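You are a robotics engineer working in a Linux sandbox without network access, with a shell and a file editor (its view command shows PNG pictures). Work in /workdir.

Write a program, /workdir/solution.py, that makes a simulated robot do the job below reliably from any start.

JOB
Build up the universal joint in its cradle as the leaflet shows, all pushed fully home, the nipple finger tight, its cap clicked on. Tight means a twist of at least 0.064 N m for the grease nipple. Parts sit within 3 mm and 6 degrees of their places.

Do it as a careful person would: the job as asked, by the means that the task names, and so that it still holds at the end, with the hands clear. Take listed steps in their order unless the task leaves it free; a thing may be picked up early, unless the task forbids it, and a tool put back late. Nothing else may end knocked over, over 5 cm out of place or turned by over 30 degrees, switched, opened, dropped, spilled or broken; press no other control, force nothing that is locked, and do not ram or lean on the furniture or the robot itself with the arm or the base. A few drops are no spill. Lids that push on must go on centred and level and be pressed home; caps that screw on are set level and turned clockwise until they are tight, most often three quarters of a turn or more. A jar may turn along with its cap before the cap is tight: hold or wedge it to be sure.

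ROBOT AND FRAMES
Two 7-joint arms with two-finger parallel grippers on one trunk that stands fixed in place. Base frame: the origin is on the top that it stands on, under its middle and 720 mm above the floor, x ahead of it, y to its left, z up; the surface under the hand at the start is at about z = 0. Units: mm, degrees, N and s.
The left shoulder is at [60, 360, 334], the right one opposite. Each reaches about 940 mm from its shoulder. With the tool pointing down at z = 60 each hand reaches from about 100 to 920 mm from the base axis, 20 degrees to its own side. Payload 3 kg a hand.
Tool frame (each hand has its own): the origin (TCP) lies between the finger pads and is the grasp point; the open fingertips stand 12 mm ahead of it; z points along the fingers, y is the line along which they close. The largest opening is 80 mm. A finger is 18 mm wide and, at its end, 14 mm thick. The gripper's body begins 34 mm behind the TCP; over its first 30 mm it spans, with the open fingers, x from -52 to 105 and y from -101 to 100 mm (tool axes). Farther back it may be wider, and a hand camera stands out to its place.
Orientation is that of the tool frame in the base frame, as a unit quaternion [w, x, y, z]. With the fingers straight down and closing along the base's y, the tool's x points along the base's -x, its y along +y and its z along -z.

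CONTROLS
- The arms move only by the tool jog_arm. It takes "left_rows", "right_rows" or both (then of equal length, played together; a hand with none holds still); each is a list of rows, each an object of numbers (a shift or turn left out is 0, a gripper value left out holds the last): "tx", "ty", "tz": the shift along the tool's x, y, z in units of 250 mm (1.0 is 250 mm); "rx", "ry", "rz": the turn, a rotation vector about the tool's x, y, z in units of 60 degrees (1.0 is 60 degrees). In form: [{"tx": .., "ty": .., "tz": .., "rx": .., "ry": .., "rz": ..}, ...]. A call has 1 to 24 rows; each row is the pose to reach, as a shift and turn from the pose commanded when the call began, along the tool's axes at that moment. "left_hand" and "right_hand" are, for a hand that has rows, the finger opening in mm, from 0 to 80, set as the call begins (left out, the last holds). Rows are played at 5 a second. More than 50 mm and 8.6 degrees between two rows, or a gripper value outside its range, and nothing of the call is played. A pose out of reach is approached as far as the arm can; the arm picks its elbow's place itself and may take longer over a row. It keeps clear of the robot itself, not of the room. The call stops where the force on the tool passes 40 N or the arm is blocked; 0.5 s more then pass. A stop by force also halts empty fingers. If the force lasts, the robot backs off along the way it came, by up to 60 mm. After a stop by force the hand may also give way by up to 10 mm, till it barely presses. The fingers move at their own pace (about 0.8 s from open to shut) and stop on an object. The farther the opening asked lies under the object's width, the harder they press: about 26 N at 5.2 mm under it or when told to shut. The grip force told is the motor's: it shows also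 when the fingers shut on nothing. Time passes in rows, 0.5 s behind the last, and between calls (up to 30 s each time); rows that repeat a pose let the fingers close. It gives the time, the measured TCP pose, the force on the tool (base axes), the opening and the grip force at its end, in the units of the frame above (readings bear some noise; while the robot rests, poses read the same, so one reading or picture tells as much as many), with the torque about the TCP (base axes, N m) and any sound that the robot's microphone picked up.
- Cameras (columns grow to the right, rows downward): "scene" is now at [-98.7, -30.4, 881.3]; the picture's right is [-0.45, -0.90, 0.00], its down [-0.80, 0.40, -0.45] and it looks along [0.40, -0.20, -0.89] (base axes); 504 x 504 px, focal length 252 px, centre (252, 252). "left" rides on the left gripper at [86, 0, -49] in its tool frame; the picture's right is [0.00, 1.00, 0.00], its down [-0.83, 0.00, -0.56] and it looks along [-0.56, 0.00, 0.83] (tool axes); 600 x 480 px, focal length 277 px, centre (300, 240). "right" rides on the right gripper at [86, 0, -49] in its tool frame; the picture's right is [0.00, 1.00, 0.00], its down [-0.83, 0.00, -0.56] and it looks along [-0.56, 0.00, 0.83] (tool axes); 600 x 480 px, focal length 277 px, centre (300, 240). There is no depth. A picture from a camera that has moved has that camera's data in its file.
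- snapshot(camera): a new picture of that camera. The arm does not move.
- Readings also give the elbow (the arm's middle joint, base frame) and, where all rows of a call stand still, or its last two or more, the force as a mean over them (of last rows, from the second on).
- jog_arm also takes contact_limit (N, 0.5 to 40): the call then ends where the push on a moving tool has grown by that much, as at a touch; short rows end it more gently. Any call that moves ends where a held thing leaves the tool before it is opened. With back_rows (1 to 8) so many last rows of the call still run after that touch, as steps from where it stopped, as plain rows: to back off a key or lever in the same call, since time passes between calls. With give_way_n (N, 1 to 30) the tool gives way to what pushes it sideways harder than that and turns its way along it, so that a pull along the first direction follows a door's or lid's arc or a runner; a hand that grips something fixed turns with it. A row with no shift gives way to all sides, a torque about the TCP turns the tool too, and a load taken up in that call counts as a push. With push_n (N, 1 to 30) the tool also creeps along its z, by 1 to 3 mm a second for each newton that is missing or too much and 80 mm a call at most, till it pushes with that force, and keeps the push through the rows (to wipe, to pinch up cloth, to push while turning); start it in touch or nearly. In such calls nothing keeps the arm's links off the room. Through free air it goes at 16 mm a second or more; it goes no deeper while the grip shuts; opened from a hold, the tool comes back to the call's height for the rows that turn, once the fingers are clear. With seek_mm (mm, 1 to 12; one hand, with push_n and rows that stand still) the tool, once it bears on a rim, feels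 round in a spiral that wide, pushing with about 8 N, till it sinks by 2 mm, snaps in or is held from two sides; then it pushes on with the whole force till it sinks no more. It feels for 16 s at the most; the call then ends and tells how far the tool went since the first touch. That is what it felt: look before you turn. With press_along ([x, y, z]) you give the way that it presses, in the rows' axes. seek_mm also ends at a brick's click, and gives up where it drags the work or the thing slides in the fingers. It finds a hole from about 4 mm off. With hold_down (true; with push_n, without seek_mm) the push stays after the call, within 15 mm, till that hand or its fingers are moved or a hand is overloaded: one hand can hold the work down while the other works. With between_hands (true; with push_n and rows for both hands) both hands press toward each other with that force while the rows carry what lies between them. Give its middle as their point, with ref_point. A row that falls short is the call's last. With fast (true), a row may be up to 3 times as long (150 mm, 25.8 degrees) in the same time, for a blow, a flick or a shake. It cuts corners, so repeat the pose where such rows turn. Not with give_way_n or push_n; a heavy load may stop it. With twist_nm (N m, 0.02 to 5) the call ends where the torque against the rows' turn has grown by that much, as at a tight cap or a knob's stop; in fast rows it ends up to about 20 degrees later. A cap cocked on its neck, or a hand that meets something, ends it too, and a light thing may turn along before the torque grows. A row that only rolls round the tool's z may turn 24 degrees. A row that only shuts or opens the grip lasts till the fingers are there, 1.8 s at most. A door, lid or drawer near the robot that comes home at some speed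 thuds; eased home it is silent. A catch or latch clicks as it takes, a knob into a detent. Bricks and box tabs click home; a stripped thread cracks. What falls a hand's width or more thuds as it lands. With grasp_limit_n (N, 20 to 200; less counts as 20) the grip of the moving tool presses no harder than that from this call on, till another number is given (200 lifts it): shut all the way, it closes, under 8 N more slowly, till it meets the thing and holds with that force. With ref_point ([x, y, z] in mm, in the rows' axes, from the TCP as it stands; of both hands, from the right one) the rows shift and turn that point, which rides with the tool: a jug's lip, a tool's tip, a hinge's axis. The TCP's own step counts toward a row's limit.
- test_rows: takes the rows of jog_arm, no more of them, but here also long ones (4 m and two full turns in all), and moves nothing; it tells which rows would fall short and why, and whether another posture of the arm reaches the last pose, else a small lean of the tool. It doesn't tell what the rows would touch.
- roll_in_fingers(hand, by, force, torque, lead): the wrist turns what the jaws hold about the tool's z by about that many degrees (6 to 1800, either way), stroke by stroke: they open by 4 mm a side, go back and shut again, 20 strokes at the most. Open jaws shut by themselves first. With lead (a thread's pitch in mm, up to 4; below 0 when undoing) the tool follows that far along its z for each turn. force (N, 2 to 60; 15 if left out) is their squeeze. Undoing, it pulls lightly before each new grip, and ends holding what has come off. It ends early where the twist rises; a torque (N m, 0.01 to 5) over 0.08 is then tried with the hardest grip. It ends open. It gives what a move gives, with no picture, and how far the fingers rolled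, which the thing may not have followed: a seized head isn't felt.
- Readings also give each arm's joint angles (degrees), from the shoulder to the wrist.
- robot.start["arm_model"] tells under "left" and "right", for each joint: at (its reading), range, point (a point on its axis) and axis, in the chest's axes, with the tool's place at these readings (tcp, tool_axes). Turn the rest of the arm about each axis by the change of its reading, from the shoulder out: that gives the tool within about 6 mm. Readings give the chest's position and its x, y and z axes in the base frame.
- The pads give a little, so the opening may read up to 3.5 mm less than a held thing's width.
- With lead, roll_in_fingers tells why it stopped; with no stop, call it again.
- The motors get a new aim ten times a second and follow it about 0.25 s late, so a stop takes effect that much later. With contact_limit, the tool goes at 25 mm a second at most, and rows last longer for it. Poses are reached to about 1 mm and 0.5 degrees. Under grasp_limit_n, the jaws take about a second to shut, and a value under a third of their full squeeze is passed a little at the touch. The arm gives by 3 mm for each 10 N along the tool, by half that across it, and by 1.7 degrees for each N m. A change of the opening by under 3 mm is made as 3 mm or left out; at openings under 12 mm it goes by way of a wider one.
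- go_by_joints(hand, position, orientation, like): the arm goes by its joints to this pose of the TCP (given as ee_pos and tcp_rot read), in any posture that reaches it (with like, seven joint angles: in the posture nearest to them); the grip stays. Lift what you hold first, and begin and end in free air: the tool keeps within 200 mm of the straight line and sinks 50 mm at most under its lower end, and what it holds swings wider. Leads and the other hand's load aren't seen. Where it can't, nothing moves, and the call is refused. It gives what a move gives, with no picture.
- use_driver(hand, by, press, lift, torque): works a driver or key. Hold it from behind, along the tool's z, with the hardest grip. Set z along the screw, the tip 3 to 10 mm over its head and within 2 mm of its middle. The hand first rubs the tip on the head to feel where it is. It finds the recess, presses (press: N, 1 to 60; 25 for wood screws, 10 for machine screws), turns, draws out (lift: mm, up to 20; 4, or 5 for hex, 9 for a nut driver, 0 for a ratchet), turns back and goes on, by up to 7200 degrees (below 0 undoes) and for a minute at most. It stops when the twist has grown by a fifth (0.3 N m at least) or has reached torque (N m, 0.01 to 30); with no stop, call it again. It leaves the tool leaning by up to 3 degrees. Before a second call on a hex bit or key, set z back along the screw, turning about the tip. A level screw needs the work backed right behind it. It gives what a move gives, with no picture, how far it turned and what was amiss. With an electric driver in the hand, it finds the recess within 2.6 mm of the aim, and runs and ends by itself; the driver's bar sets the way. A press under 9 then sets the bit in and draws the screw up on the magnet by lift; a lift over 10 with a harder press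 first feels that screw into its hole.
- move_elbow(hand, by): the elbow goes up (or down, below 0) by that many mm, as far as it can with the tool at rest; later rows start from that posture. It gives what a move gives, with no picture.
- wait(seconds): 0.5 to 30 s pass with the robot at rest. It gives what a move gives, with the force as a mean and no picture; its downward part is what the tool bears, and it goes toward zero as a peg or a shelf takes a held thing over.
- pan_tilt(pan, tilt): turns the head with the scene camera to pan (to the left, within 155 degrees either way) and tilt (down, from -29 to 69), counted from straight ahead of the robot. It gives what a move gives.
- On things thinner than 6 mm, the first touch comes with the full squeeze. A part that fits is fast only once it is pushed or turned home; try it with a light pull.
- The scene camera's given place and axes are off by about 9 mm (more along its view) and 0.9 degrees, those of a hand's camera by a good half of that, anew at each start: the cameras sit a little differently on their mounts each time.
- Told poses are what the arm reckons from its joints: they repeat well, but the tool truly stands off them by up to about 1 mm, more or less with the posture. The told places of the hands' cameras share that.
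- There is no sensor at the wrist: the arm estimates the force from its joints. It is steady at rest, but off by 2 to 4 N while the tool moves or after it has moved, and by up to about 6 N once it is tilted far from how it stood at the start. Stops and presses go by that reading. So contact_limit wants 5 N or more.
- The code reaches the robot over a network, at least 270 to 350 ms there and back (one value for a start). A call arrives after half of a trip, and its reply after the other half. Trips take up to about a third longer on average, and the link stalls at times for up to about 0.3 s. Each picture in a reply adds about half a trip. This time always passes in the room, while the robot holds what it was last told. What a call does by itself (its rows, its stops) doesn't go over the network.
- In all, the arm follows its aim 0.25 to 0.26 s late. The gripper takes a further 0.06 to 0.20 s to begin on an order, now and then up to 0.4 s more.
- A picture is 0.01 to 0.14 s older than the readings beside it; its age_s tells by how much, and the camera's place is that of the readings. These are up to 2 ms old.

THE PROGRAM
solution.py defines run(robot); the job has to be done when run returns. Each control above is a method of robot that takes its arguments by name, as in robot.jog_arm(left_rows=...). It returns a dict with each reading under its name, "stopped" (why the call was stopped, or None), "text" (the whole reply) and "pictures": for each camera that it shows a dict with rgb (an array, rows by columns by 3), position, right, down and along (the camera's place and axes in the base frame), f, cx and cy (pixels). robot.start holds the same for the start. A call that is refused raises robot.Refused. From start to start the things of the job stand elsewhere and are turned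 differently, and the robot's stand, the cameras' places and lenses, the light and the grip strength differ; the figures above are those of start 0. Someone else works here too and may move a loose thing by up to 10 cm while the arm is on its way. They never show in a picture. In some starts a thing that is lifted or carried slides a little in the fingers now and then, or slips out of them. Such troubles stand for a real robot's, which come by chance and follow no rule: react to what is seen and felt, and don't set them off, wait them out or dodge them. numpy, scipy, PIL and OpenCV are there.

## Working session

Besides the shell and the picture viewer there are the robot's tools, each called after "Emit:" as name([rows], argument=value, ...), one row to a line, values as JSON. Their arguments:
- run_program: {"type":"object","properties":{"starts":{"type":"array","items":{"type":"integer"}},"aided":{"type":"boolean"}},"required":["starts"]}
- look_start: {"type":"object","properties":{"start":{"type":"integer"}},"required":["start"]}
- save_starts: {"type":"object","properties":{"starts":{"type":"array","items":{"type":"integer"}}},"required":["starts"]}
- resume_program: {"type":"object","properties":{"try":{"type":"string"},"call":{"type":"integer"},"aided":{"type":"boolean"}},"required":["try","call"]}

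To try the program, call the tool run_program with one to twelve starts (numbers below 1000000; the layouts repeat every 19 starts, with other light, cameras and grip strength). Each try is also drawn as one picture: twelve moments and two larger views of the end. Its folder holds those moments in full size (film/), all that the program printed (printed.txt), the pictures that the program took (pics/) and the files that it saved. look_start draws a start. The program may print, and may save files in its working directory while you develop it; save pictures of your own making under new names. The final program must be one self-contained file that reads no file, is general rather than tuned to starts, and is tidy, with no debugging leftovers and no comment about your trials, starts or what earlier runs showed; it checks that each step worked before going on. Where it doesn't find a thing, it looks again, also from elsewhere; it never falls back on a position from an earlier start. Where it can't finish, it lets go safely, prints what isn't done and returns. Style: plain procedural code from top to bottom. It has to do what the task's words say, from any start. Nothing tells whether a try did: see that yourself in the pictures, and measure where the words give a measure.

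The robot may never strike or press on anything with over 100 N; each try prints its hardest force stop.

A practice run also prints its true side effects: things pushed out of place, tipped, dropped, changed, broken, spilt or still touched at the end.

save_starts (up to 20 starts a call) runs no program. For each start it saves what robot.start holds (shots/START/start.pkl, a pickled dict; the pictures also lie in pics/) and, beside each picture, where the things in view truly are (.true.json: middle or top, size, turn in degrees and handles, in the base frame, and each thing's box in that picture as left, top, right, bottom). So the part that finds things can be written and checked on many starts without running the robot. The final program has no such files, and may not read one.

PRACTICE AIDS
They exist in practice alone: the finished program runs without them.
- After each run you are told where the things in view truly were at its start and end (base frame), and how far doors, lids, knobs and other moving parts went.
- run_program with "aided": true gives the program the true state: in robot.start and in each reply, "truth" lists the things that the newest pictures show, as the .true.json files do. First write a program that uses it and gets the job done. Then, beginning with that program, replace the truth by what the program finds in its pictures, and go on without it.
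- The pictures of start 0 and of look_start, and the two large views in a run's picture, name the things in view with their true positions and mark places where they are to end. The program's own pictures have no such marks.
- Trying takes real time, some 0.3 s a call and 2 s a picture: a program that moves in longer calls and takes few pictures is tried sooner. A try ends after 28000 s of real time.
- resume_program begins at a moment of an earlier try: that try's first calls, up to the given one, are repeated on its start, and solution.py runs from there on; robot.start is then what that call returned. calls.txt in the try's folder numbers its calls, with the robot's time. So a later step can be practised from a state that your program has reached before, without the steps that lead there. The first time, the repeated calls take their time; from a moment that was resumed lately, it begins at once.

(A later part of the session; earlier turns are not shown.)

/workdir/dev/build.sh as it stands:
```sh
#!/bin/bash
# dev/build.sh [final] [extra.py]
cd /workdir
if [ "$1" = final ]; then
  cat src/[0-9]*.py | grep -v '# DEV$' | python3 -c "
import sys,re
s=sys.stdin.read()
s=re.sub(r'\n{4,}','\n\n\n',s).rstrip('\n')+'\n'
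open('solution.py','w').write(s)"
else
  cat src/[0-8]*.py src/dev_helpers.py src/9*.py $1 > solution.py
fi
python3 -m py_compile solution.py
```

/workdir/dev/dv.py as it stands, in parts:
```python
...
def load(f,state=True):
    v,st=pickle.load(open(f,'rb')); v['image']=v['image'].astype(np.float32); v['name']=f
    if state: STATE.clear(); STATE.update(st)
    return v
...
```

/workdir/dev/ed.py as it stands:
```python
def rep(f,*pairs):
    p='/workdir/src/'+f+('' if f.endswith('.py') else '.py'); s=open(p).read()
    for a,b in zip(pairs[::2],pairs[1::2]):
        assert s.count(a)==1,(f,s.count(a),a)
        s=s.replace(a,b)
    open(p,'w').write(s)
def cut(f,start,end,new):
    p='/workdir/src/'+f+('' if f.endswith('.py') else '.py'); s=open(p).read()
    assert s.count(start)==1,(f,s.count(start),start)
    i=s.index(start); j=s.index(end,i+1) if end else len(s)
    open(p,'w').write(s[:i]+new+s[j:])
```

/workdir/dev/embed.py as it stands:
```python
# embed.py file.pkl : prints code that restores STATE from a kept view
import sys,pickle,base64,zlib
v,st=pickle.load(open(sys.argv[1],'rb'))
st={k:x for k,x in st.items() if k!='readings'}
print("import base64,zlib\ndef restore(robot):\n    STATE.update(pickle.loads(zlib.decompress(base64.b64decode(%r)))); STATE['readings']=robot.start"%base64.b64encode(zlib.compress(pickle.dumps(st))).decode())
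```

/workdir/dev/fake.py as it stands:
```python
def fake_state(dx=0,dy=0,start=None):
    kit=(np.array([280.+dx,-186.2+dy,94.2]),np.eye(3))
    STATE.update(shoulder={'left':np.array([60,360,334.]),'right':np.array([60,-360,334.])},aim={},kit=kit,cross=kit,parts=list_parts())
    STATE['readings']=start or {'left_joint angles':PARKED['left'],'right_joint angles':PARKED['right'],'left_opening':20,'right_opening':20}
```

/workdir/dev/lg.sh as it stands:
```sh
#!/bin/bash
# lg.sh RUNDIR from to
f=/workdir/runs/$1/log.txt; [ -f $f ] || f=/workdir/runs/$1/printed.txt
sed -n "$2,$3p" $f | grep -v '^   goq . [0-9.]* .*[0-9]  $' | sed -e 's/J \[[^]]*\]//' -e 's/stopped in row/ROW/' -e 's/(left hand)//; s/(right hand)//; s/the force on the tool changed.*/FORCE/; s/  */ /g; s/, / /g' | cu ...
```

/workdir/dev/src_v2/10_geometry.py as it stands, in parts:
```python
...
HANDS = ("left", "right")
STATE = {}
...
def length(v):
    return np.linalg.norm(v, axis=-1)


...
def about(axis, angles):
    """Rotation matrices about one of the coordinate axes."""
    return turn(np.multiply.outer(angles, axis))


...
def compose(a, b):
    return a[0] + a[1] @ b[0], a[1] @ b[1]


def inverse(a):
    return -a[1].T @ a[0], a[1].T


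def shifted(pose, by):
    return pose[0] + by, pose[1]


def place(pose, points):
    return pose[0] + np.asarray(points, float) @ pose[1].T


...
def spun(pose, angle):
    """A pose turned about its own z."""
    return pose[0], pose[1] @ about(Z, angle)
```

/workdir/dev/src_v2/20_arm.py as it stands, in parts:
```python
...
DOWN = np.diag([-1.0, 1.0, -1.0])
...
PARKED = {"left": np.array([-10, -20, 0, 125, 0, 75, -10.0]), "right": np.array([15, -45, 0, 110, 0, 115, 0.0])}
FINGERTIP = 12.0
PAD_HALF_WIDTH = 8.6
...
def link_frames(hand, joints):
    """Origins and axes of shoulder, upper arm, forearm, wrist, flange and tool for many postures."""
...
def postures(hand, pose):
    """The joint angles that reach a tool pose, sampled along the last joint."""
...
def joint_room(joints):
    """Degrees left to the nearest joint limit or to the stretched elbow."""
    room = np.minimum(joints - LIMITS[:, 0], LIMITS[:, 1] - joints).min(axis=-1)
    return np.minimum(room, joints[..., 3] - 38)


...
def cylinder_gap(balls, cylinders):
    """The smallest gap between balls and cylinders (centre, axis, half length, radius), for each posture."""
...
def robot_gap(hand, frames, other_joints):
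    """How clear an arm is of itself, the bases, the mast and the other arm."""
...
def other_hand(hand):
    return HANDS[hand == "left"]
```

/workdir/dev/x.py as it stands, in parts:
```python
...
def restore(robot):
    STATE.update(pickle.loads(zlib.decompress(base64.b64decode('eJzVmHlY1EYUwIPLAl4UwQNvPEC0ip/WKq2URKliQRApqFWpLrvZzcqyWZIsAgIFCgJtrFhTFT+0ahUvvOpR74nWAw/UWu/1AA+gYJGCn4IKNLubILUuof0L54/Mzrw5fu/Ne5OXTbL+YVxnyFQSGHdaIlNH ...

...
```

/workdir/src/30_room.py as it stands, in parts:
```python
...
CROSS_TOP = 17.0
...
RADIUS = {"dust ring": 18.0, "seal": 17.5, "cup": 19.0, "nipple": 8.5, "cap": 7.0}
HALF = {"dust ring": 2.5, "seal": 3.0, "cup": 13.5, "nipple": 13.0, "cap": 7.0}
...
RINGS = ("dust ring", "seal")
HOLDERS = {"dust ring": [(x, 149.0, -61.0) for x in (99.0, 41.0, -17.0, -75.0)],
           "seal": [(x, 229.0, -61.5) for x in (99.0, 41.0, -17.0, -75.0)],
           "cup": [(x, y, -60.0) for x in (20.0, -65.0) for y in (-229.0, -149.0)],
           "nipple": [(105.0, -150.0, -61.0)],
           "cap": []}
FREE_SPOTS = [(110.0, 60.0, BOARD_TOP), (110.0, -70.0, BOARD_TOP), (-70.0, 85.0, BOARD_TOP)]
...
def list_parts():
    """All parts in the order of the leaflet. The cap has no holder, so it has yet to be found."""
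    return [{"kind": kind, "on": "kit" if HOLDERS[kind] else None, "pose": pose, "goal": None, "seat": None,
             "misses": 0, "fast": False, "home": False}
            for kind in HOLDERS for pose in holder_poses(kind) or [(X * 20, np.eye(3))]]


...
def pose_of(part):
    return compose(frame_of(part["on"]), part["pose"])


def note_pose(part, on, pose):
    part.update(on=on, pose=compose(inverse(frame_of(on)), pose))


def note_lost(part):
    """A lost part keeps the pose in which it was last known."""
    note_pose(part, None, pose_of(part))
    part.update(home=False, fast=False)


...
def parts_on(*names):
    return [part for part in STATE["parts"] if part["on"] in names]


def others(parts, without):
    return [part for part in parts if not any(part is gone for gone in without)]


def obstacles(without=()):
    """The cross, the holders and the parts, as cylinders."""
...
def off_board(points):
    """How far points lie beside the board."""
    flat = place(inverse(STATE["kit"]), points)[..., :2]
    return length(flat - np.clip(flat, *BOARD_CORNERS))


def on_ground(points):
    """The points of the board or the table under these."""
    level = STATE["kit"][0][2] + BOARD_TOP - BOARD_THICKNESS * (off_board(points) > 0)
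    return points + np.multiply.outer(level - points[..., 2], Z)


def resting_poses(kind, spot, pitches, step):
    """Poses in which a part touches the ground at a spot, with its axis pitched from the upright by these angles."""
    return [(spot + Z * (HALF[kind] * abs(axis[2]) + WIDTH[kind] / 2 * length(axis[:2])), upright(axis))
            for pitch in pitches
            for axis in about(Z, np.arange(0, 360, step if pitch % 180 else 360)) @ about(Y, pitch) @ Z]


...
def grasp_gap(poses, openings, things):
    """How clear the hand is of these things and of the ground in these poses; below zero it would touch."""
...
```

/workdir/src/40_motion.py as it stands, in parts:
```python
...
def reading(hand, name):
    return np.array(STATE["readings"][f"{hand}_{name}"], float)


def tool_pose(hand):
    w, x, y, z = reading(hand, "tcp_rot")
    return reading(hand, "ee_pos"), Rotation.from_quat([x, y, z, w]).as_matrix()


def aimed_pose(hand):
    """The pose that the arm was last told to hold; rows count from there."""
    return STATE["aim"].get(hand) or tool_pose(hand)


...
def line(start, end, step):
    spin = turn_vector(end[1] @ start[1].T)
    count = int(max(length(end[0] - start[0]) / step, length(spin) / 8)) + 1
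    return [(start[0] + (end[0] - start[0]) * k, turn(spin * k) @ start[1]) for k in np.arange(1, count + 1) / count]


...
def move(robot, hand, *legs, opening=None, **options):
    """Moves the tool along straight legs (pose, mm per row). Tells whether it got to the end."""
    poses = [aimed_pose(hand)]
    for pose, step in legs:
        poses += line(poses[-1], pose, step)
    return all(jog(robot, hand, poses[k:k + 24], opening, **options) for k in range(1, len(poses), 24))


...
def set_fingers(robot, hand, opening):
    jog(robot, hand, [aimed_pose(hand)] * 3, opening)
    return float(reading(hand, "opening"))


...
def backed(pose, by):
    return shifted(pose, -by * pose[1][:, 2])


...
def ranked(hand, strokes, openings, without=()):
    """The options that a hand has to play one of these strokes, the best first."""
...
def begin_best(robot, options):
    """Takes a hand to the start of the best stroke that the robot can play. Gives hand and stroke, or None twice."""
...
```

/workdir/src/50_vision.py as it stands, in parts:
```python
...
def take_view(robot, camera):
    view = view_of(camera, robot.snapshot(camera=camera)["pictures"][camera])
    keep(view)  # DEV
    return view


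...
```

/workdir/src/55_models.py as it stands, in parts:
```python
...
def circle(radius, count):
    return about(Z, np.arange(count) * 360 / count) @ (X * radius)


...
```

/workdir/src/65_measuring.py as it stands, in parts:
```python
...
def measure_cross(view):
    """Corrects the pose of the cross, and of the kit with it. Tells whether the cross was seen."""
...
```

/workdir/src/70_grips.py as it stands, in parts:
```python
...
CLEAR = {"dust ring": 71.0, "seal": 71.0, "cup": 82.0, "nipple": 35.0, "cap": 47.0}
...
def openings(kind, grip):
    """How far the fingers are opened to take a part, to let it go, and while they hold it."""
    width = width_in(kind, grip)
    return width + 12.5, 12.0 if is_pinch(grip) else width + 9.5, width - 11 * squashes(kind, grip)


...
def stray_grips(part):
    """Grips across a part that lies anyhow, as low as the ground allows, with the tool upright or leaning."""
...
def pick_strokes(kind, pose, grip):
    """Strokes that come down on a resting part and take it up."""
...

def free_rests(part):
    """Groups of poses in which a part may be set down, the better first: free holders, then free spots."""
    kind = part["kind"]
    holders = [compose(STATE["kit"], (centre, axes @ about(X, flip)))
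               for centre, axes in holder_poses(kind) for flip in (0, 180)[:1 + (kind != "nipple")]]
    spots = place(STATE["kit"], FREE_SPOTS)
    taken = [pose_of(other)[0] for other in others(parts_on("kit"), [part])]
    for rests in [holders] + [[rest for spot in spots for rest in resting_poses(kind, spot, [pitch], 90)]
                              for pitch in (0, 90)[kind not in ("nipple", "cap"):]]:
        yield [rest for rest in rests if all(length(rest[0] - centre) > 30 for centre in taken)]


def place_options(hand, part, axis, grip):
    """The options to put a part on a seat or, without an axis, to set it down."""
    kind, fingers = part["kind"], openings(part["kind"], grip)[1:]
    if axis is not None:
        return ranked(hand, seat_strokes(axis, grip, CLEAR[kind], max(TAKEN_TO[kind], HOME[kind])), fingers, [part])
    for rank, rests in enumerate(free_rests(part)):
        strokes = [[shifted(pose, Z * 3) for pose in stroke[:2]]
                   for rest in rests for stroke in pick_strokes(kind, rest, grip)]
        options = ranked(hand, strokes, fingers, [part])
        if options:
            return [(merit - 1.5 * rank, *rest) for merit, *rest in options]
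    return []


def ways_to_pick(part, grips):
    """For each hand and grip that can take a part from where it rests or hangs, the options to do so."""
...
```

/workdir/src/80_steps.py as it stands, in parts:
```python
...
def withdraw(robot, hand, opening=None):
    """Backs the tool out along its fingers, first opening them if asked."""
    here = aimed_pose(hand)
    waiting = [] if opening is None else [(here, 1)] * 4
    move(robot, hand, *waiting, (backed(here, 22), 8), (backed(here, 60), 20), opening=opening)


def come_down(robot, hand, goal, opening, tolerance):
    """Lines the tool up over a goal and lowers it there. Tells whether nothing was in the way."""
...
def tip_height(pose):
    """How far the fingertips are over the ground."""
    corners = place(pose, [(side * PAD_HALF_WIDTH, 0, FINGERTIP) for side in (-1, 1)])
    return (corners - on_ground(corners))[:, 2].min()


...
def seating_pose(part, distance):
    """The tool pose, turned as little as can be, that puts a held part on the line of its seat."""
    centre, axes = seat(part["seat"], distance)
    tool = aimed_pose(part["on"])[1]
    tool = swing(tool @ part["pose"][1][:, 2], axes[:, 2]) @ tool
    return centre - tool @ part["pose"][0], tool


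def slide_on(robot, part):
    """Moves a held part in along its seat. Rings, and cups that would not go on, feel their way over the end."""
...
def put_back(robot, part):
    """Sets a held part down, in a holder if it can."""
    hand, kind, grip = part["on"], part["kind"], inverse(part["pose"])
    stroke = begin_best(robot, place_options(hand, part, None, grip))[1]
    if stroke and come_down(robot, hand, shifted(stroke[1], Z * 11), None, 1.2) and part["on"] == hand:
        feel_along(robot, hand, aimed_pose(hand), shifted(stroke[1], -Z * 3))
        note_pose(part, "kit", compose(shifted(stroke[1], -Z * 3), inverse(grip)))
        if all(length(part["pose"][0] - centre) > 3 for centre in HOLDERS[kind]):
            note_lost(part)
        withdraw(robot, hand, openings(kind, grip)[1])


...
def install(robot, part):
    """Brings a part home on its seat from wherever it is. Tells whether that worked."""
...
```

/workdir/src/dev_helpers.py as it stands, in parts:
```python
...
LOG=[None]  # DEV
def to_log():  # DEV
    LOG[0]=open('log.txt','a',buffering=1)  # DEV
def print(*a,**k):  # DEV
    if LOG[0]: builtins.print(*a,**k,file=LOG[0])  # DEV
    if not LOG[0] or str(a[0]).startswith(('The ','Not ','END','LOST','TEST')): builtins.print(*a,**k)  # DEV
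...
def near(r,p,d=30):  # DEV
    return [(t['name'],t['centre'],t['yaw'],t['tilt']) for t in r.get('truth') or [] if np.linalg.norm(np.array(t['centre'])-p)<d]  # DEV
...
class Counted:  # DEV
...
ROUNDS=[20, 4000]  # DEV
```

```bash
cd /workdir; cat > /tmp/t.py <<'EOF'
exec(open('/workdir/dev/dv.py').read())
load('/workdir/runs/026_start19/v025.pkl')
part=STATE['parts'][4]
grips=stray_grips(part)
print(pose_of(part))
picking=ways_to_pick(part,grips); print({k:len(v) for k,v in picking.items()})
for n,grip in enumerate(grips):
  for rank,rests in enumerate(free_rests(part)):
    strokes=[[shifted(pose, Z * 3) for pose in stroke[:2]] for rest in rests for stroke in pick_strokes('seal', rest, grip)]
    g=[grasp_gap(s,openings('seal',grip)[1:],obstacles([part])) for s in strokes]
    print(n,grip[0].round(1),grip[1][:,2].round(2),rank,len(rests),len(strokes),np.round(max(g+[-9]),1), min([tip_height(s[1]) for s in strokes]+[99]), max([tip_height(s[1]) for s in strokes]+[-99]))
EOF
python3 /tmp/t.py
```

```text
(array([ 393.5 , -113.26,   18.59]), array([[ 1., -0., -0.],
       [-0.,  1., -0.],
       [-0., -0.,  1.]]))
{('left', 0): 10, ('left', 1): 10, ('left', 2): 10, ('left', 3): 10, ('left', 5): 10, ('left', 7): 10, ('left', 9): 6, ('right', 0): 10, ('right', 1): 10, ('right', 2): 10, ('right', 3): 10, ('right', 5): 10, ('right', 7): 10, ('right', 9): 9}
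0 [0.6 0.  9.8] [ 0.  0. -1.] 0 2 0 -9 99 -99
0 [0.6 0.  9.8] [ 0.  0. -1.] 1 12 0 -9 99 -99
1 [0.6 0.  9.8] [ 0.  0. -1.] 0 2 0 -9 99 -99
1 [0.6 0.  9.8] [ 0.  0. -1.] 1 12 0 -9 99 -99
2 [-2.7  0.  12.3] [-0.42  0.   -0.91] 0 2 0 -9 99 -99
2 [-2.7  0.  12.3] [-0.42  0.   -0.91] 1 12 0 -9 99 -99
3 [-2.7  0.  12.3] [-0.42  0.   -0.91] 0 2 0 -9 99 -99
3 [-2.7  0.  12.3] [-0.42  0.   -0.91] 1 12 0 -9 99 -99
4 [-0.2  0.  12.6] [-0.57  0.   -0.82] 0 2 6 -1.0 6.404152267760335 6.8871547320670885
4 [-0.2  0.  12.6] [-0.57  0.   -0.82] 1 12 36 -1.0 6.390774375133319 6.915766529270989
5 [-0.2  0.  12.6] [-0.57  0.   -0.82] 0 2 6 -1.0 6.404152267760335 6.8871547320670885
5 [-0.2  0.  12.6] [-0.57  0.   -0.82] 1 12 36 -1.0 6.390774375133319 6.915766529270989
6 [ 1.9  0.  12.4] [-0.68  0.   -0.73] 0 2 10 -1.0 7.913971006053778 9.60306920772684
6 [ 1.9  0.  12.4] [-0.68  0.   -0.73] 1 12 60 7.1 7.90090586905427 9.63111729356551
7 [ 1.9  0.  12.4] [-0.68  0.   -0.73] 0 2 10 -1.0 7.913971006053778 9.603069207726836
7 [ 1.9  0.  12.4] [-0.68  0.   -0.73] 1 12 60 -1.0 7.90090586905427 9.63111729356551
8 [ 3.7  0.  12.1] [-0.77  0.   -0.64] 0 2 10 -1.0 9.437065340059604 10.92248761028437
8 [ 3.7  0.  12.1] [-0.77  0.   -0.64] 1 12 60 16.1 9.424242650295511 10.95036564463964
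9 [ 3.7  0.  12.1] [-0.77  0.   -0.64] 0 2 10 -1.0 9.437065340059604 10.92248761028437
9 [ 3.7  0.  12.1] [-0.77  0.   -0.64] 1 12 60 -1.0 9.424242650295511 10.95036564463964
```

```bash
cd /workdir; python3 dev/embed.py runs/026_start19/v025.pkl > dev/x.py; cat >> dev/x.py <<'EOF'

def run(robot):
    robot = Counted(robot); restore(robot); to_log()
    part = STATE["parts"][4]; hand = "left"
    STATE["aim"] = {}
    top = tool_pose(hand)
    grasp = backed(top, -60)
    come_down(robot, hand, shifted(grasp, Z * 3), 47.5, 1.4)
    move(robot, hand, (shifted(grasp, -Z * 4), 0.6), contact_limit=6)
    note_pose(part, "kit", shifted(pose_of(part), -Z * tip_height(tool_pose(hand))))
    low = aimed_pose(hand)
    set_fingers(robot, hand, 25)
    note_pose(part, hand, pose_of(part)); part.update(pose=(part["pose"][0] * [1, 0, 1], part["pose"][1]), seat=Y, home=False)
    move(robot, hand, (shifted(low, Z * 20), 7), (backed(shifted(low, Z * 20), 55), 20))
    begin_best(robot, place_options(hand, part, Y, inverse(part["pose"])))
    v = take_view(robot, hand); measure_cross(v)
    come_down(robot, hand, seating_pose(part, CLEAR["seal"]), None, 1.2)
    v = take_view(robot, hand); measure_cross(v)
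    print('TEST before', near(robot.snapshot(camera=hand), tool_pose(hand)[0], 40), pose_of(part)[0])
    slide_on(robot, part)
    take_view(robot, hand)
    print('TEST after', near(robot.snapshot(camera=hand), tool_pose(hand)[0], 40), pose_of(part)[0], reading(hand, "grip_force"))
    note_pose(part, "cross", pose_of(part))
    withdraw(robot, hand, 44.5)
    take_view(robot, hand)
    print('TEST end', near(robot.snapshot(camera=hand), STATE["cross"][0], 140))
EOF
dev/build.sh dev/x.py && echo ok
```

```text
ok
```

Emit:
resume_program(try="026_start19", call=119, aided=true)

```text
start 19: the program ran to its end; ended at 279 s after 22 calls; force stops 0; side effects: none; picture: runs/030_start19/film.png
truly, at the start (base frame, mm): dust ring middle [205.0, -37.0, 33.0], turned -90.0 degrees; rubber seal middle [205.0, 43.0, 33.0], turned -90.0 degrees; needle cup middle [215.0, -335.0, 34.0], turned -90.0 degrees; rubber seal middle [263.0, 43.0, 33.0], turned -90.0 degrees; needle cup middle [215.0, -415.0, 34.0], turned -90.0 degrees; dust ring middle [321.0, -37.0, 33.0], turned -90.0 degrees; rubber seal middle [321.0, 43.0, 33.0], turned -90.0 degrees; needle cup middle [300.0, -335.0, 34.0], turned -90.0 degrees; dust ring middle [379.0, -37.0, 33.0], turned -90.0 degrees; needle cup middle [300.0, -415.0, 34.0], turned -90.0 degrees; grease nipple middle [385.0, -336.0, 33.0], turned -90.0 degrees; dust cap middle [422.0, -434.0, 22.0], turned 57.0 degrees; leaflet middle [773.0, 29.0, 133.0], turned -94.0 degrees; lorry joint cross middle [280.0, -186.0, 94.0], turned -90.0 degrees; pebble middle [605.0, 34.0, 4.0], turned -71.0 degrees; pebble middle [600.0, -27.0, 5.0], turned 53.0 degrees
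truly, at the end (base frame, mm): dust ring middle [205.0, -37.0, 33.0], turned -90.0 degrees; rubber seal middle [205.0, 43.0, 33.0], turned -90.0 degrees; needle cup middle [215.0, -335.0, 34.0], turned -90.0 degrees; dust ring middle [263.0, -37.0, 33.0], turned -90.0 degrees; rubber seal middle [263.0, 43.0, 33.0], turned -90.0 degrees; needle cup middle [215.0, -415.0, 34.0], turned -90.0 degrees; dust ring middle [321.0, -37.0, 33.0], turned -90.0 degrees; needle cup middle [300.0, -335.0, 34.0], turned -90.0 degrees; dust ring middle [279.0, -153.0, 94.0], turned 1.0 degrees; rubber seal middle [189.0, -118.0, 32.0], turned 179.0 degrees; needle cup middle [300.0, -415.0, 34.0], turned -90.0 degrees; grease nipple middle [385.0, -336.0, 33.0], turned -90.0 degrees; dust cap middle [422.0, -434.0, 22.0], turned 58.0 degrees; lorry joint cross middle [280.0, -186.0, 94.0], turned -89.0 degrees; joint board middle [300.0, -186.0, 50.0], turned -90.0 degrees; new filter element middle [370.0, 166.0, 50.0], turned -90.0 degrees
TEST before [('rubber seal', [280.0, -115.0, 95.0], 0.0, 90)] [ 280.91176378 -115.38226087   94.4342213 ]
TEST after [('dust ring', [279.0, -153.0, 94.0], 1.0, 90), ('rubber seal', [279.0, -119.0, 93.0], 3.0, 92)] [ 281.34321309 -128.67530122   94.20554658] 1.4
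TEST end [('dust ring', [279.0, -153.0, 94.0], 1.0, 90), ('rubber seal', [189.0, -118.0, 32.0], 179.0, 90), ('lorry joint cross', [280.0, -186.0, 94.0], -89.0, 0), ('joint board', [300.0, -186.0, 50.0], -90.0, 0)]
```

```bash
cd /workdir; R=$(ls runs | tail -1); dev/lg.sh $R 1 120 170; python3 dev/show.py ${R%%_*}:19 2 600 1-4 full bare
```

```text
 jog l 243.6 [394.3 -112.3 34.4] e [-0.3 -0.3 0.5 0.0] F [2.0 -0.6 -1.6] op 47.9 0.2 
 jog l 246.7 [394.9 -112.5 30.4] e [0.3 -0.5 3.5 0.1] F [2.1 0.0 -1.0] op 47.9 0.1 ROW 11 : FORCE
 jog l 248.5 [394.8 -112.6 30.4] e [-0.1 -0.1 0.0 0.1] F [1.5 0.1 -1.6] op 25.7 1.9 
 jog l 250.5 [421.2 -85.5 90.9] e [-0.1 0.6 0.1 0.1] F [1.3 0.1 -1.1] op 25.7 1.8 
 begin left merit 0.51 at [ 281.1 -103.9 95. ] z [-0.34 -0.73 -0.59] x [-0.37 0.68 -0.63]
 cross v1 [ 280.89 -186.03 94.26] [-0.03 -0.05 0.21] 0.84
 jog l 265.0 [281.6 -103.4 95.6] e [0.4 -0.4 0.2 0.4] F [1.8 0.4 -1.1] op 25.7 2.3 
 cross v2 [ 280.83 -186.14 93.98] [-0.02 0.01 -0.33] 0.72
TEST before [('rubber seal' [280.0 -115.0 95.0] 0.0 90)] [ 280.91176378 -115.38226087 94.4342213 ]
 jog l 267.6 [281.8 -107.1 95.6] e [-0.2 -0.4 0.4 0.3] F [1.9 0.0 -1.4] op 25.7 2.8 
 jog l 273.2 [282.0 -115.6 95.8] e [0.1 1.6 0.6 0.2] F [1.3 6.9 -1.3] op 26.4 5.4 
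 jog l 274.4 [282.1 -116.7 95.4] e [0.2 0.2 0.2 0.1] F [2.6 0.2 -2.1] op 25.4 1.4 
TEST after [('dust ring' [279.0 -153.0 94.0] 1.0 90) ('rubber seal' [279.0 -119.0 93.0] 3.0 92)] [ 281.34321309 -128.67530122 94.20554658] 1.4
 jog l 278.3 [302.0 -72.7 130.5] e [-0.5 0.3 -0.0 0.1] F [1.5 0.1 -1.8] op 44.6 0.1 
TEST end [('dust ring' [279.0 -153.0 94.0] 1.0 90) ('rubber seal' [189.0 -118.0 32.0] 179.0 90) ('lorry joint cross' [280.0 -186.0 94.0] -89.0 0) ('joint board' [300.0 -1
```

View /workdir/m1.png

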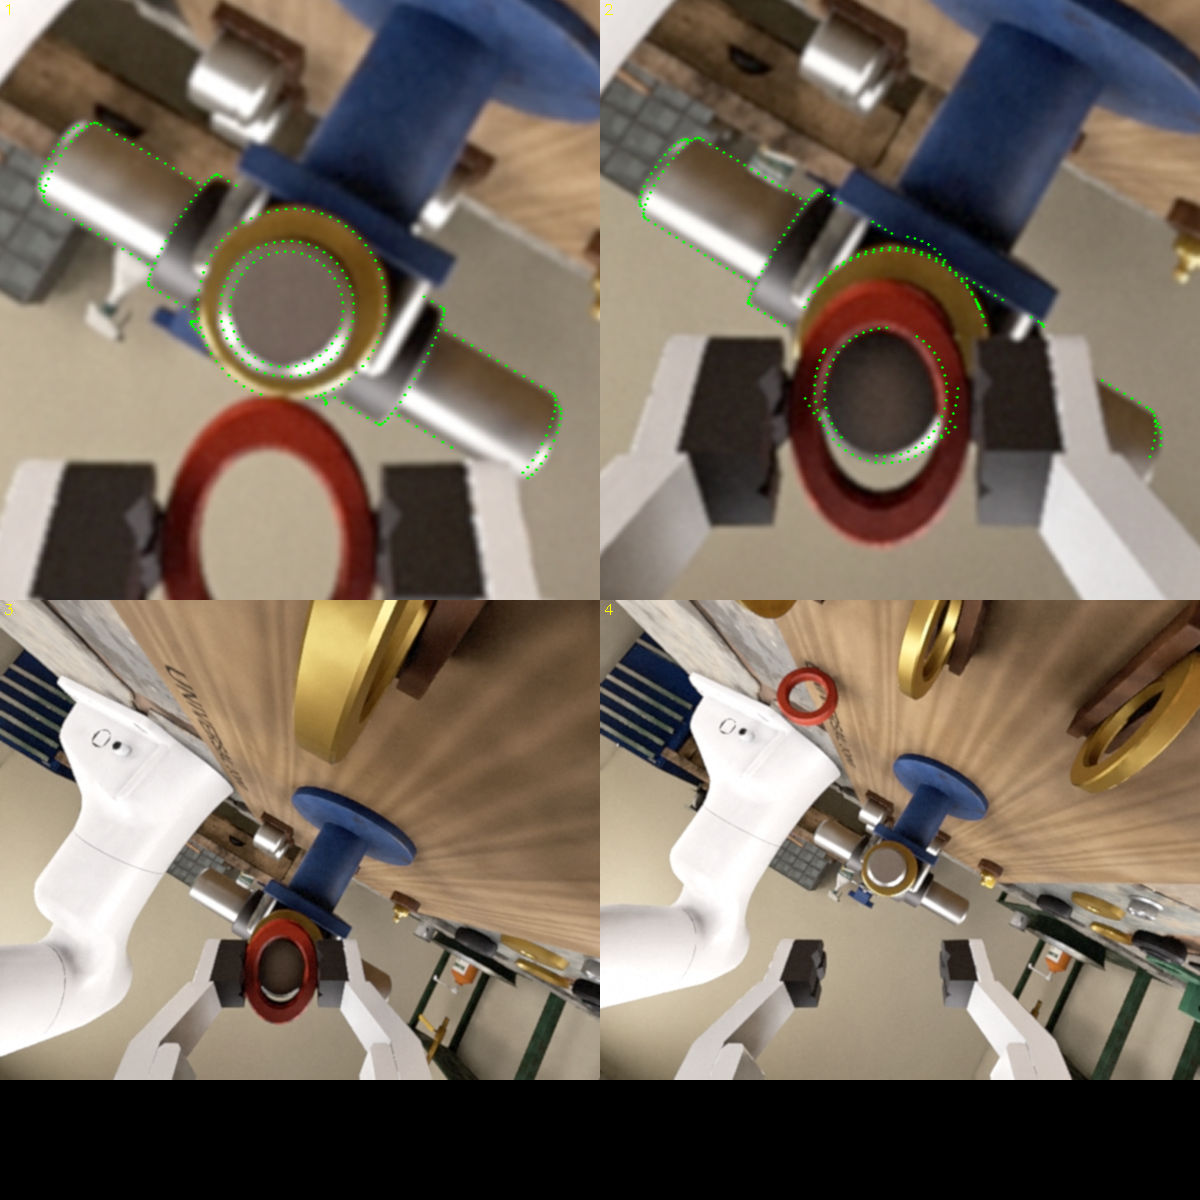

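```bash
cd /workdir; python3 - <<'EOF'
exec(open('/workdir/dev/ed.py').read())
cut('70_grips','def free_rests(part):','def place_options','''def free_rests(part):
    """Groups of poses in which a part may be set down to be gripped anew, the better first.

    A ring that was taken up flat is stood on top of the cross, as the board leaves no room for the hand then.
    """
    kind = part["kind"]
    holders = [compose(STATE["kit"], (centre, axes @ about(X, flip)))
               for centre, axes in holder_poses(kind) for flip in (0, 180)[:1 + (kind != "nipple")]]
    on_end, on_side = ([rest for spot in place(STATE["kit"], FREE_SPOTS) for rest in resting_poses(kind, spot, [pitch], 90)]
                       for pitch in (0, 90))
    on_top = resting_poses(kind, place(STATE["cross"], Z * (CROSS_TOP - 0.5)), [90], 45)
    taken = [pose_of(other)[0] for other in others(parts_on("kit"), [part])]
    for rests in [holders] + ([on_top, on_end] if kind in RINGS else [on_side] if kind == "cup" else [on_end, on_side]):
        yield [rest for rest in rests if all(length(rest[0] - centre) > 30 for centre in taken)]


''')
rep('80_steps','''        if all(length(part["pose"][0] - centre) > 3 for centre in HOLDERS[kind]):
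            note_lost(part)
''','''        if any(length((part["pose"][0] - spot)[:2]) < 3 for spot in FREE_SPOTS):
            note_lost(part)
''')
EOF
(timeout 560 python3 dev/t_cover.py seal 40 1 > /tmp/c1.txt 2>&1 &  timeout 560 python3 dev/t_cover.py "dust ring" 40 2 > /tmp/c2.txt 2>&1; wait); cat /tmp/c1.txt /tmp/c2.txt | sed 's/pitch 0 ax \[0. 0. 1.\]//'
```

```text
seal (50, -50) [140. -47.]  goal [1. 0. 0.] down 121 -1.04 t 2.5
seal (36, -72) [-103.  -50.]  goal [1. 0. 0.] NONE 0 -2 t 0.5
seal (50, -100) [193. 240.]  goal [-0. -1. -0.] down 6 -1.19 t 0.3
seal (0, 0) [-109.   64.]  goal [1. 0. 0.] down 125 -1.05 t 2.3
seal (50, -50) [ 74. 183.]  goal [0. 1. 0.] down 130 -1.05 t 2.0
seal (50, 0) [137.  95.]  goal [1. 0. 0.] down 139 -1.0 t 3.2
seal (50, 0) [151. 196.]  goal [-0. -1. -0.] down 140 -1.0 t 3.5
seal (50, -100) [ 187. -182.]  goal [0. 1. 0.] down 45 -1.13 t 1.0
seal (50, -100) [139. 200.]  goal [-1. -0. -0.] down 124 -1.1 t 2.5
seal (0, 0) [ 139. -174.]  goal [1. 0. 0.] down 98 -1.07 t 2.1
seal (0, 0) [-148. -124.]  goal [-1. -0. -0.] NONE 0 -2 t 0.4
seal (50, -50) [  1. 191.]  goal [0. 1. 0.] down 76 -1.1 t 1.4
seal (0, -50) [117. 103.]  goal [1. 0. 0.] down 139 -1.03 t 2.5
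seal (50, -100) [104. -70.]  goal [-1. -0. -0.] down 70 -1.03 t 1.3
seal (50, -100) [-40. -97.]  goal [0. 1. 0.] down 6 -2.45 t 0.4
seal (36, -122) [91.  0.]  goal [1. 0. 0.] down 67 -1.01 t 1.3
seal (50, -50) [-47. 140.]  goal [-1. -0. -0.] down 84 -1.06 t 1.8
seal (50, -100) [ 146. -195.]  goal [-0. -1. -0.] down 70 -1.03 t 2.3
seal (36, -122) [191.  65.]  goal [1. 0. 0.] down 97 -1.1 t 1.7
seal (0, -50) [115. -73.]  goal [-0. -1. -0.] down 104 -1.05 t 2.2
seal (36, -122) [ 71. -71.]  goal [1. 0. 0.] down 60 -1.05 t 1.1
seal (36, -122) [-72.  32.]  goal [-0. -1. -0.] down 15 -1.25 t 0.9
seal (0, 0) [  61. -110.]  goal [-1. -0. -0.] down 33 -1.16 t 1.0
seal (0, -50) [35. 58.]  goal [-0. -1. -0.] down 60 -1.02 t 0.9
seal (50, -100) [ 183. -180.]  goal [1. 0. 0.] down 42 -1.16 t 0.9
seal (36, -72) [185. 236.]  goal [1. 0. 0.] NONE 0 -2 t 0.2
seal (0, 0) [-109.  -73.]  goal [-1. -0. -0.] NONE 0 -2 t 0.5
seal (50, 0) [78. 55.]  goal [-1. -0. -0.] down 100 -1.02 t 1.6
seal (50, -100) [160. -95.]  goal [0. 1. 0.] down 98 -0.99 t 2.7
seal (0, 0) [114. -84.]  goal [1. 0. 0.] down 120 -1.03 t 2.3
seal (36, -122) [-109. -201.]  goal [-1. -0. -0.] down 2 -2.97 t 0.6
seal (0, 0) [133. 149.]  goal [-0. -1. -0.] down 126 -1.01 t 2.5
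seal (50, -50) [188.  76.]  goal [-0. -1. -0.] down 98 -1.1 t 1.7
seal (0, 0) [ 10. 175.]  goal [-0. -1. -0.] down 132 -1.04 t 2.1
seal (36, -72) [77. 44.]  goal [-1. -0. -0.] down 100 -1.02 t 1.5
seal (36, -122) [ -22. -230.]  goal [-1. -0. -0.] down 20 -2.67 t 0.5
seal (0, 0) [ 132. -121.]  goal [1. 0. 0.] down 130 -1.02 t 2.5
seal (36, -72) [ 141. -168.]  goal [-1. -0. -0.] down 65 -1.06 t 1.7
seal (50, 0) [ 123. -116.]  goal [1. 0. 0.] down 120 -1.01 t 2.4
seal (50, -50) [68. -1.]  goal [-0. -1. -0.] down 53 -1.05 t 1.0
{'down': 36, 'NONE': 4}
dust ring (50, -100) [80. 32.]  goal [0. 1. 0.] goal 55 0.7 t 0.7
dust ring (36, -72) [ 72. 243.]  goal [0. 1. 0.] NONE 0 -2 t 0.2
dust ring (0, -50) [121. -95.]  goal [-0. -1. -0.] goal 23 0.17 t 2.8
dust ring (0, -50) [-113. -155.]  goal [-0. -1. -0.] NONE 0 -2 t 0.5
dust ring (50, -50) [ 58. 188.]  goal [-0. -1. -0.] goal 12 0.61 t 0.5
dust ring (50, 0) [ 24. 100.]  goal [0. 1. 0.] goal 38 0.69 t 0.6
dust ring (36, -72) [ 10. 207.]  goal [0. 1. 0.] down 70 -2.24 t 1.2
dust ring (0, -50) [118. -48.]  goal [-0. -1. -0.] goal 30 0.16 t 2.4
dust ring (0, -50) [-111. -250.]  goal [-1. -0. -0.] NONE 0 -2 t 0.5
dust ring (50, -100) [67.  2.]  goal [-0. -1. -0.] goal 29 0.65 t 0.5
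dust ring (50, -50) [ 188. -142.]  goal [-0. -1. -0.] goal 9 -0.36 t 1.1
dust ring (50, -50) [-146. -106.]  goal [-1. -0. -0.] NONE 0 -2 t 0.4
dust ring (0, -50) [194. -28.]  goal [0. 1. 0.] goal 20 0.6 t 1.0
dust ring (0, 0) [   4. -103.]  goal [0. 1. 0.] down 16 -2.8 t 0.7
dust ring (0, -50) [10. 88.]  goal [0. 1. 0.] goal 12 0.54 t 0.4
dust ring (36, -122) [192.  60.]  goal [-0. -1. -0.] goal 10 -0.06 t 1.7
dust ring (36, -122) [138.  24.]  goal [-1. -0. -0.] relay 60 0.66 t 1.4
dust ring (36, -72) [ 189. -237.]  goal [-0. -1. -0.] goal 10 -0.37 t 1.1
dust ring (0, -50) [  42. -110.]  goal [-0. -1. -0.] down 22 -2.33 t 0.7
dust ring (50, -50) [-60. -18.]  goal [-1. -0. -0.] NONE 0 -2 t 0.3
dust ring (50, 0) [-64.  73.]  goal [1. 0. 0.] goal 25 0.59 t 0.7
dust ring (36, -122) [56. 66.]  goal [1. 0. 0.] goal 45 0.74 t 0.6
dust ring (50, -50) [186. 109.]  goal [0. 1. 0.] goal 12 0.57 t 0.7
dust ring (0, 0) [  -2. -106.]  goal [1. 0. 0.] down 7 -2.82 t 0.6
dust ring (36, -122) [87. -4.]  goal [1. 0. 0.] goal 45 0.75 t 0.6
dust ring (50, -50) [ 187. -253.]  goal [-0. -1. -0.] goal 10 -0.33 t 1.2
dust ring (50, 0) [ 14. -75.]  goal [1. 0. 0.] NONE 0 -2 t 0.2
dust ring (50, 0) [  65. -113.]  goal [-0. -1. -0.] goal 6 -0.54 t 1.1
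dust ring (50, -100) [196. 241.]  goal [-1. -0. -0.] relay 6 0.19 t 1.0
dust ring (0, 0) [-91. -74.]  goal [-0. -1. -0.] NONE 0 -2 t 0.4
dust ring (50, -50) [-26.  75.]  goal [1. 0. 0.] goal 36 0.65 t 0.6
dust ring (36, -72) [ -87. -100.]  goal [-1. -0. -0.] NONE 0 -2 t 0.3
dust ring (50, 0) [114. -71.]  goal [1. 0. 0.] goal 35 0.74 t 0.9
dust ring (0, -50) [123. 175.]  goal [0. 1. 0.] goal 53 0.66 t 1.0
dust ring (50, -50) [-60. -32.]  goal [0. 1. 0.] NONE 0 -2 t 0.3
dust ring (0, -50) [-112.  -36.]  goal [-1. -0. -0.] NONE 0 -2 t 0.5
dust ring (0, 0) [ 104. -205.]  goal [0. 1. 0.] goal 39 0.7 t 1.4
dust ring (0, -50) [ 90. -63.]  goal [0. 1. 0.] goal 38 0.7 t 0.8
dust ring (50, 0) [81. 23.]  goal [0. 1. 0.] goal 60 0.7 t 0.7
dust ring (0, 0) [ 122. -192.]  goal [0. 1. 0.] goal 39 0.68 t 1.2
{'NONE': 10, 'down': 4, 'relay': 2, 'goal': 24}
```

```bash
cd /workdir; cat > dev/t_map.py <<'EOF'
# t_map.py dx dy : where can a flat ring be picked at all
exec(open('/workdir/dev/dv.py').read())
dx,dy=map(float,sys.argv[1:3]); kind=sys.argv[3] if len(sys.argv)>3 else 'dust ring'; pitch=float(sys.argv[4]) if len(sys.argv)>4 else 0
load('/workdir/runs/026_start19/v025.pkl'); LOG[0]=open('/dev/null','w')
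for h in HANDS: STATE['readings'][h+'_joint angles']=PARKED[h].tolist()
STATE['kit']=STATE['cross']=(np.array([280.+dx,-186.2+dy,94.2]),np.eye(3)); STATE['parts']=list_parts()
part=[p for p in STATE['parts'] if p['kind']==kind][0]
for x in range(200,-170,-20):
    row=''
    for y in range(260,-261,-20):
        pose=resting_poses(kind,on_ground(place(STATE['kit'],[x,y,0])),[pitch],90)[0]
        balls=(place(pose,circle(max(RADIUS[kind]-HALF[kind],0),8))[None],np.full(8,min(HALF[kind],RADIUS[kind]))); ob=off_board(pose[0])
        if not(cylinder_gap(balls,obstacles([part]))[0]>0 and (ob==0 or ob>RADIUS[kind])): row+='# '; continue
        note_pose(part,'kit',pose); things=obstacles([part]); c='G'
        for grip in stray_grips(part):
            for s in pick_strokes(kind,pose,grip):
                if grasp_gap(s,openings(kind,grip)[::2],things)>0:
                    c='R'
                    if any(ranked(h,[s],openings(kind,grip)[::2],[part]) for h in HANDS): c='.'; break
            if c=='.': break
        row+=c+' '
    builtins.print(f'{x:5d}',row,flush=True)
EOF
(timeout 560 python3 dev/t_map.py 0 0 > /tmp/c1.txt 2>&1 &  timeout 560 python3 dev/t_map.py 50 -50 > /tmp/c2.txt 2>&1; wait); cat /tmp/c1.txt; echo; cat /tmp/c2.txt
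```

```text
  200 . . . . . . . . . . . . . . . . . . . . . . . . . . . 
  180 . G G . . . . . . . . . . . . . . . . . . . . . . . . 
  160 # . . . . . . . . . . . . . . . . . . . . . . . . . . 
  140 # . . . . . . . . . . . . . . . . . . . . . . . . . . 
  120 # # # # # # # # . . . . . . . . . . . . # # . . . . . 
  100 # # # # # # # # . . . . . . . . . . . # # # # . . . . 
   80 # # # # # # # # . . . . . . . . . . . . # # . . . . . 
   60 # # # # # # # # . . . . . . . . . . . . . . . . . . . 
   40 # # # # # # # # . . . # # # # # . . . # # # # # # # # 
   20 # # # # # # # # . . . # # # # # . G . # # # # # # # # 
    0 # # # # # # # # . . G # # # # # . . . # # # # # # # # 
  -20 # # # # # # # # . . . # # # # # . . . G G . . . . R R 
  -40 # # # . . # # . . . . # # # # # R R . # # # # # # # # 
  -60 # # # # # # # # . . . . . # R R R R . # # # # # # # # 
  -80 # # # # # # # # . . . . . . . R R R R # # # # # # # # 
 -100 # # # . . # # . . . . . . . . . R R R R # # R R # # R 
 -120 # . . . . . . . . . . . . . . . . R R R R R R R R R R 
 -140 G G G . . . . . . . . . . . . R R R R R R R R R R R R 
 -160 . . . . . . . . . . . . . . . . . R R R R R R R R R R 

  200 . . . . . . . . . . . . . . . . . . . . . . . . . . . 
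  180 . G G . . . . . . . . . . . . . . . . . . . . . . . . 
  160 # . . . . . . . . . . . . . . . . . . . . . . . . . . 
  140 # . . . . . . . . . . . . . . . . . . . . . . . . . . 
  120 # # # # # # # # . . . . . . . . . . . . # # . . . . . 
  100 # # # # # # # # . . . . . . . . . . . # # # # . . . . 
   80 # # # # # # # # . . . . . . . . . . . . # # . . . . . 
   60 # # # # # # # # . . . . . # . . . . . . . . . . . . . 
   40 # # # # # # # # . . . # # # # # . . . # # # # # # # # 
   20 # # # # # # # # . . . # # # # # . G . # # # # # # # # 
    0 # # # # # # # # . . # # # # # # # . . # # # # # # # # 
  -20 # # # # # # # # . . . # # # # # . . . G G . . . . . . 
  -40 # # # . . # # . . . . # # # # # R . . # # # # # # # # 
  -60 # # # # # # # # . . . . . # R R R . . # # # # # # # # 
  -80 # # # # # # # # . . . . . . . R R . . # # # # # # # # 
 -100 # # # . . # # . . . . . . . . R . . . . # # R R # # . 
 -120 # . . . . . . . . . . . . . . . . . . . . R R R R . . 
 -140 G G G . . . . . . . . . . . R . R R . . R R R R R R R 
 -160 . . . . . . . . . . . . . . . . . R R R R R R R R R . 
```

```bash
cd /workdir; cat > /tmp/t.py <<'EOF'
exec(open('/workdir/dev/dv.py').read())
load('/workdir/runs/026_start19/v025.pkl'); LOG[0]=open('/dev/null','w')
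for h in HANDS: STATE['readings'][h+'_joint angles']=PARKED[h].tolist()
STATE['kit']=STATE['cross']=(np.array([280.,-186.2,94.2]),np.eye(3)); STATE['parts']=list_parts()
part=STATE['parts'][0]; things=obstacles([part])
for x,y in [(-60,-20),(-60,-60),(-40,-60),(-80,-60),(-80,-100),(-100,-80),(-120,-100),(-140,-40),(-140,-140),(-20,-240),(20,-80),(0,60)]:
    c=on_ground(place(STATE['kit'],[x,y,0]))+Z*0.8; out=[]
    for lean in (0,8,16,25,35,43,50):
        for yaw in range(0,360,10):
          for flip in (0,180):
            tool=about(Z,yaw)@DOWN@about(Y,-lean); ahead=about(Z,yaw)@X
            short=9 if lean==0 else 0
            g=spun((c-ahead*short-tool@(PAD_HALF_WIDTH,0,FINGERTIP),tool),flip)
            s=[backed(g,60),g,shifted(g,Z*20),backed(shifted(g,Z*20),55)]
            gg=grasp_gap([p for a,b in zip(s,s[1:]) for p in line(a,b,12)],(45,36),things)
            if gg>-0.99 :
                for h in HANDS:
                    best=[]
                    for p in (s[0],s[1]):
                        Q=postures(h,p)
                        if len(Q):
                            gap=robot_gap(h,link_frames(h,Q),PARKED[other_hand(h)]); room=joint_room(Q); k=np.minimum(gap,room*4).argmax(); best.append((gap[k],room[k]))
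                    if len(best)==2: out.append((round(float(min(b[0] for b in best))),round(float(min(b[1] for b in best))),h,lean,yaw,flip,round(float(gg),1)))
    out.sort(key=lambda o:-min(o[0],4*o[1])); builtins.print((x,y),len(out),out[:4])
EOF
python3 /tmp/t.py
```

```text
(-60, -20) 26 [(19, 22, 'left', 50, 340, 180, 2.3), (11, 6, 'left', 43, 350, 180, 0.2), (7, 8, 'left', 50, 350, 180, 5.4), (5, 5, 'right', 43, 350, 180, 0.2)]
(-60, -60) 24 [(13, 13, 'left', 25, 70, 180, 3.0), (1, 10, 'left', 16, 60, 0, 2.9), (-5, 22, 'left', 25, 60, 180, 1.5), (-8, 15, 'left', 25, 60, 0, 4.7)]
(-40, -60) 5 [(-7, 8, 'left', 25, 50, 0, 0.4), (-20, 4, 'left', 25, 40, 0, 1.1), (-55, 42, 'left', 35, 40, 180, 3.4), (-62, 51, 'left', 35, 30, 180, 2.6)]
(-80, -60) 60 [(-1, 7, 'left', 0, 200, 180, 1.0), (-1, 7, 'right', 0, 200, 180, 1.0), (-1, 19, 'left', 16, 70, 0, 1.5), (-2, 3, 'left', 0, 20, 0, 1.8)]
(-80, -100) 54 [(15, 11, 'left', 16, 250, 180, 9.4), (15, 6, 'right', 16, 250, 180, 9.4), (14, 12, 'left', 16, 260, 180, -0.5), (14, 4, 'right', 16, 260, 180, -0.5)]
(-100, -80) 136 [(4, 15, 'left', 0, 80, 0, 1.7), (4, 12, 'left', 0, 260, 180, 0.9), (3, 20, 'left', 8, 80, 0, 4.5), (-1, 13, 'left', 8, 180, 180, 0.4)]
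(-120, -100) 330 [(7, 10, 'left', 16, 180, 0, 10.3), (7, 8, 'right', 16, 180, 0, 10.3), (6, 11, 'left', 25, 260, 0, 1.3), (6, 2, 'right', 25, 260, 0, 1.3)]
(-140, -40) 72 [(19, 16, 'left', 16, 190, 180, 3.4), (19, 8, 'right', 16, 190, 180, 3.4), (17, 11, 'left', 25, 180, 180, 2.3), (17, 5, 'right', 25, 180, 180, 2.3)]
(-140, -140) 33 [(-38, 12, 'left', 8, 160, 0, 0.9), (-39, 22, 'left', 0, 170, 0, 7.4), (-39, 30, 'left', 0, 340, 180, 11.5), (-39, 22, 'left', 0, 350, 180, 7.3)]
(-20, -240) 54 [(57, 13, 'right', 0, 0, 180, 10.6), (57, 13, 'right', 0, 10, 180, 6.4), (57, 13, 'right', 0, 20, 180, 7.2), (58, 13, 'right', 0, 170, 0, 6.1)]
(20, -80) 12 [(100, 18, 'left', 25, 130, 180, -0.9), (66, 17, 'left', 25, 90, 180, -0.8), (66, 16, 'left', 25, 100, 180, -1.0), (63, 20, 'left', 25, 80, 180, -0.6)]
(0, 60) 2 [(166, 41, 'left', 43, 260, 180, 1.7), (175, 38, 'right', 43, 260, 180, 1.7)]
```

```bash
cd /workdir; python3 dev/embed.py runs/026_start19/v025.pkl > dev/x.py; cat >> dev/x.py <<'EOF'

def run(robot):
    robot = Counted(robot); restore(robot); to_log(); ROUNDS[0] = 7
    part = STATE["parts"][4]
    STATE["aim"] = {}
    print('TEST', install(robot, part))
EOF
dev/build.sh dev/x.py && echo ok
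```

```text
ok
```

Emit:
resume_program(try="026_start19", call=119, aided=true)

```text
start 19: the program ran to its end; ended at 627 s after 150 calls; force stops 0; side effects: none; picture: runs/031_start19/film.png
truly, at the start (base frame, mm): dust ring middle [205.0, -37.0, 33.0], turned -90.0 degrees; rubber seal middle [205.0, 43.0, 33.0], turned -90.0 degrees; needle cup middle [215.0, -335.0, 34.0], turned -90.0 degrees; rubber seal middle [263.0, 43.0, 33.0], turned -90.0 degrees; needle cup middle [215.0, -415.0, 34.0], turned -90.0 degrees; dust ring middle [321.0, -37.0, 33.0], turned -90.0 degrees; rubber seal middle [321.0, 43.0, 33.0], turned -90.0 degrees; needle cup middle [300.0, -335.0, 34.0], turned -90.0 degrees; dust ring middle [379.0, -37.0, 33.0], turned -90.0 degrees; needle cup middle [300.0, -415.0, 34.0], turned -90.0 degrees; grease nipple middle [385.0, -336.0, 33.0], turned -90.0 degrees; dust cap middle [422.0, -434.0, 22.0], turned 57.0 degrees; leaflet middle [773.0, 29.0, 133.0], turned -94.0 degrees; lorry joint cross middle [280.0, -186.0, 94.0], turned -90.0 degrees; pebble middle [605.0, 34.0, 4.0], turned -71.0 degrees; pebble middle [600.0, -27.0, 5.0], turned 53.0 degrees
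truly, at the end (base frame, mm): dust ring middle [205.0, -37.0, 33.0], turned -90.0 degrees; rubber seal middle [205.0, 43.0, 33.0], turned -90.0 degrees; needle cup middle [215.0, -335.0, 34.0], turned -90.0 degrees; dust ring middle [263.0, -37.0, 33.0], turned -90.0 degrees; rubber seal middle [263.0, 43.0, 33.0], turned -90.0 degrees; needle cup middle [215.0, -415.0, 34.0], turned -90.0 degrees; dust ring middle [321.0, -37.0, 33.0], turned -90.0 degrees; rubber seal middle [321.0, 43.0, 33.0], turned -90.0 degrees; needle cup middle [300.0, -335.0, 34.0], turned -90.0 degrees; dust ring middle [280.0, -153.0, 94.0], turned 1.0 degrees; rubber seal middle [281.0, -171.0, 114.0], turned 67.0 degrees; needle cup middle [300.0, -415.0, 34.0], turned -90.0 degrees; grease nipple middle [385.0, -336.0, 33.0], turned -90.0 degrees; new filter element middle [370.0, 166.0, 50.0], turned -90.0 degrees; scrap tin middle [240.0, 166.0, 33.0], turned -90.0 degrees; filter board middle [300.0, 266.0, 8.0], turned -90.0 degrees
LOST seal [0. 1. 0.] 616.5
TEST True
```

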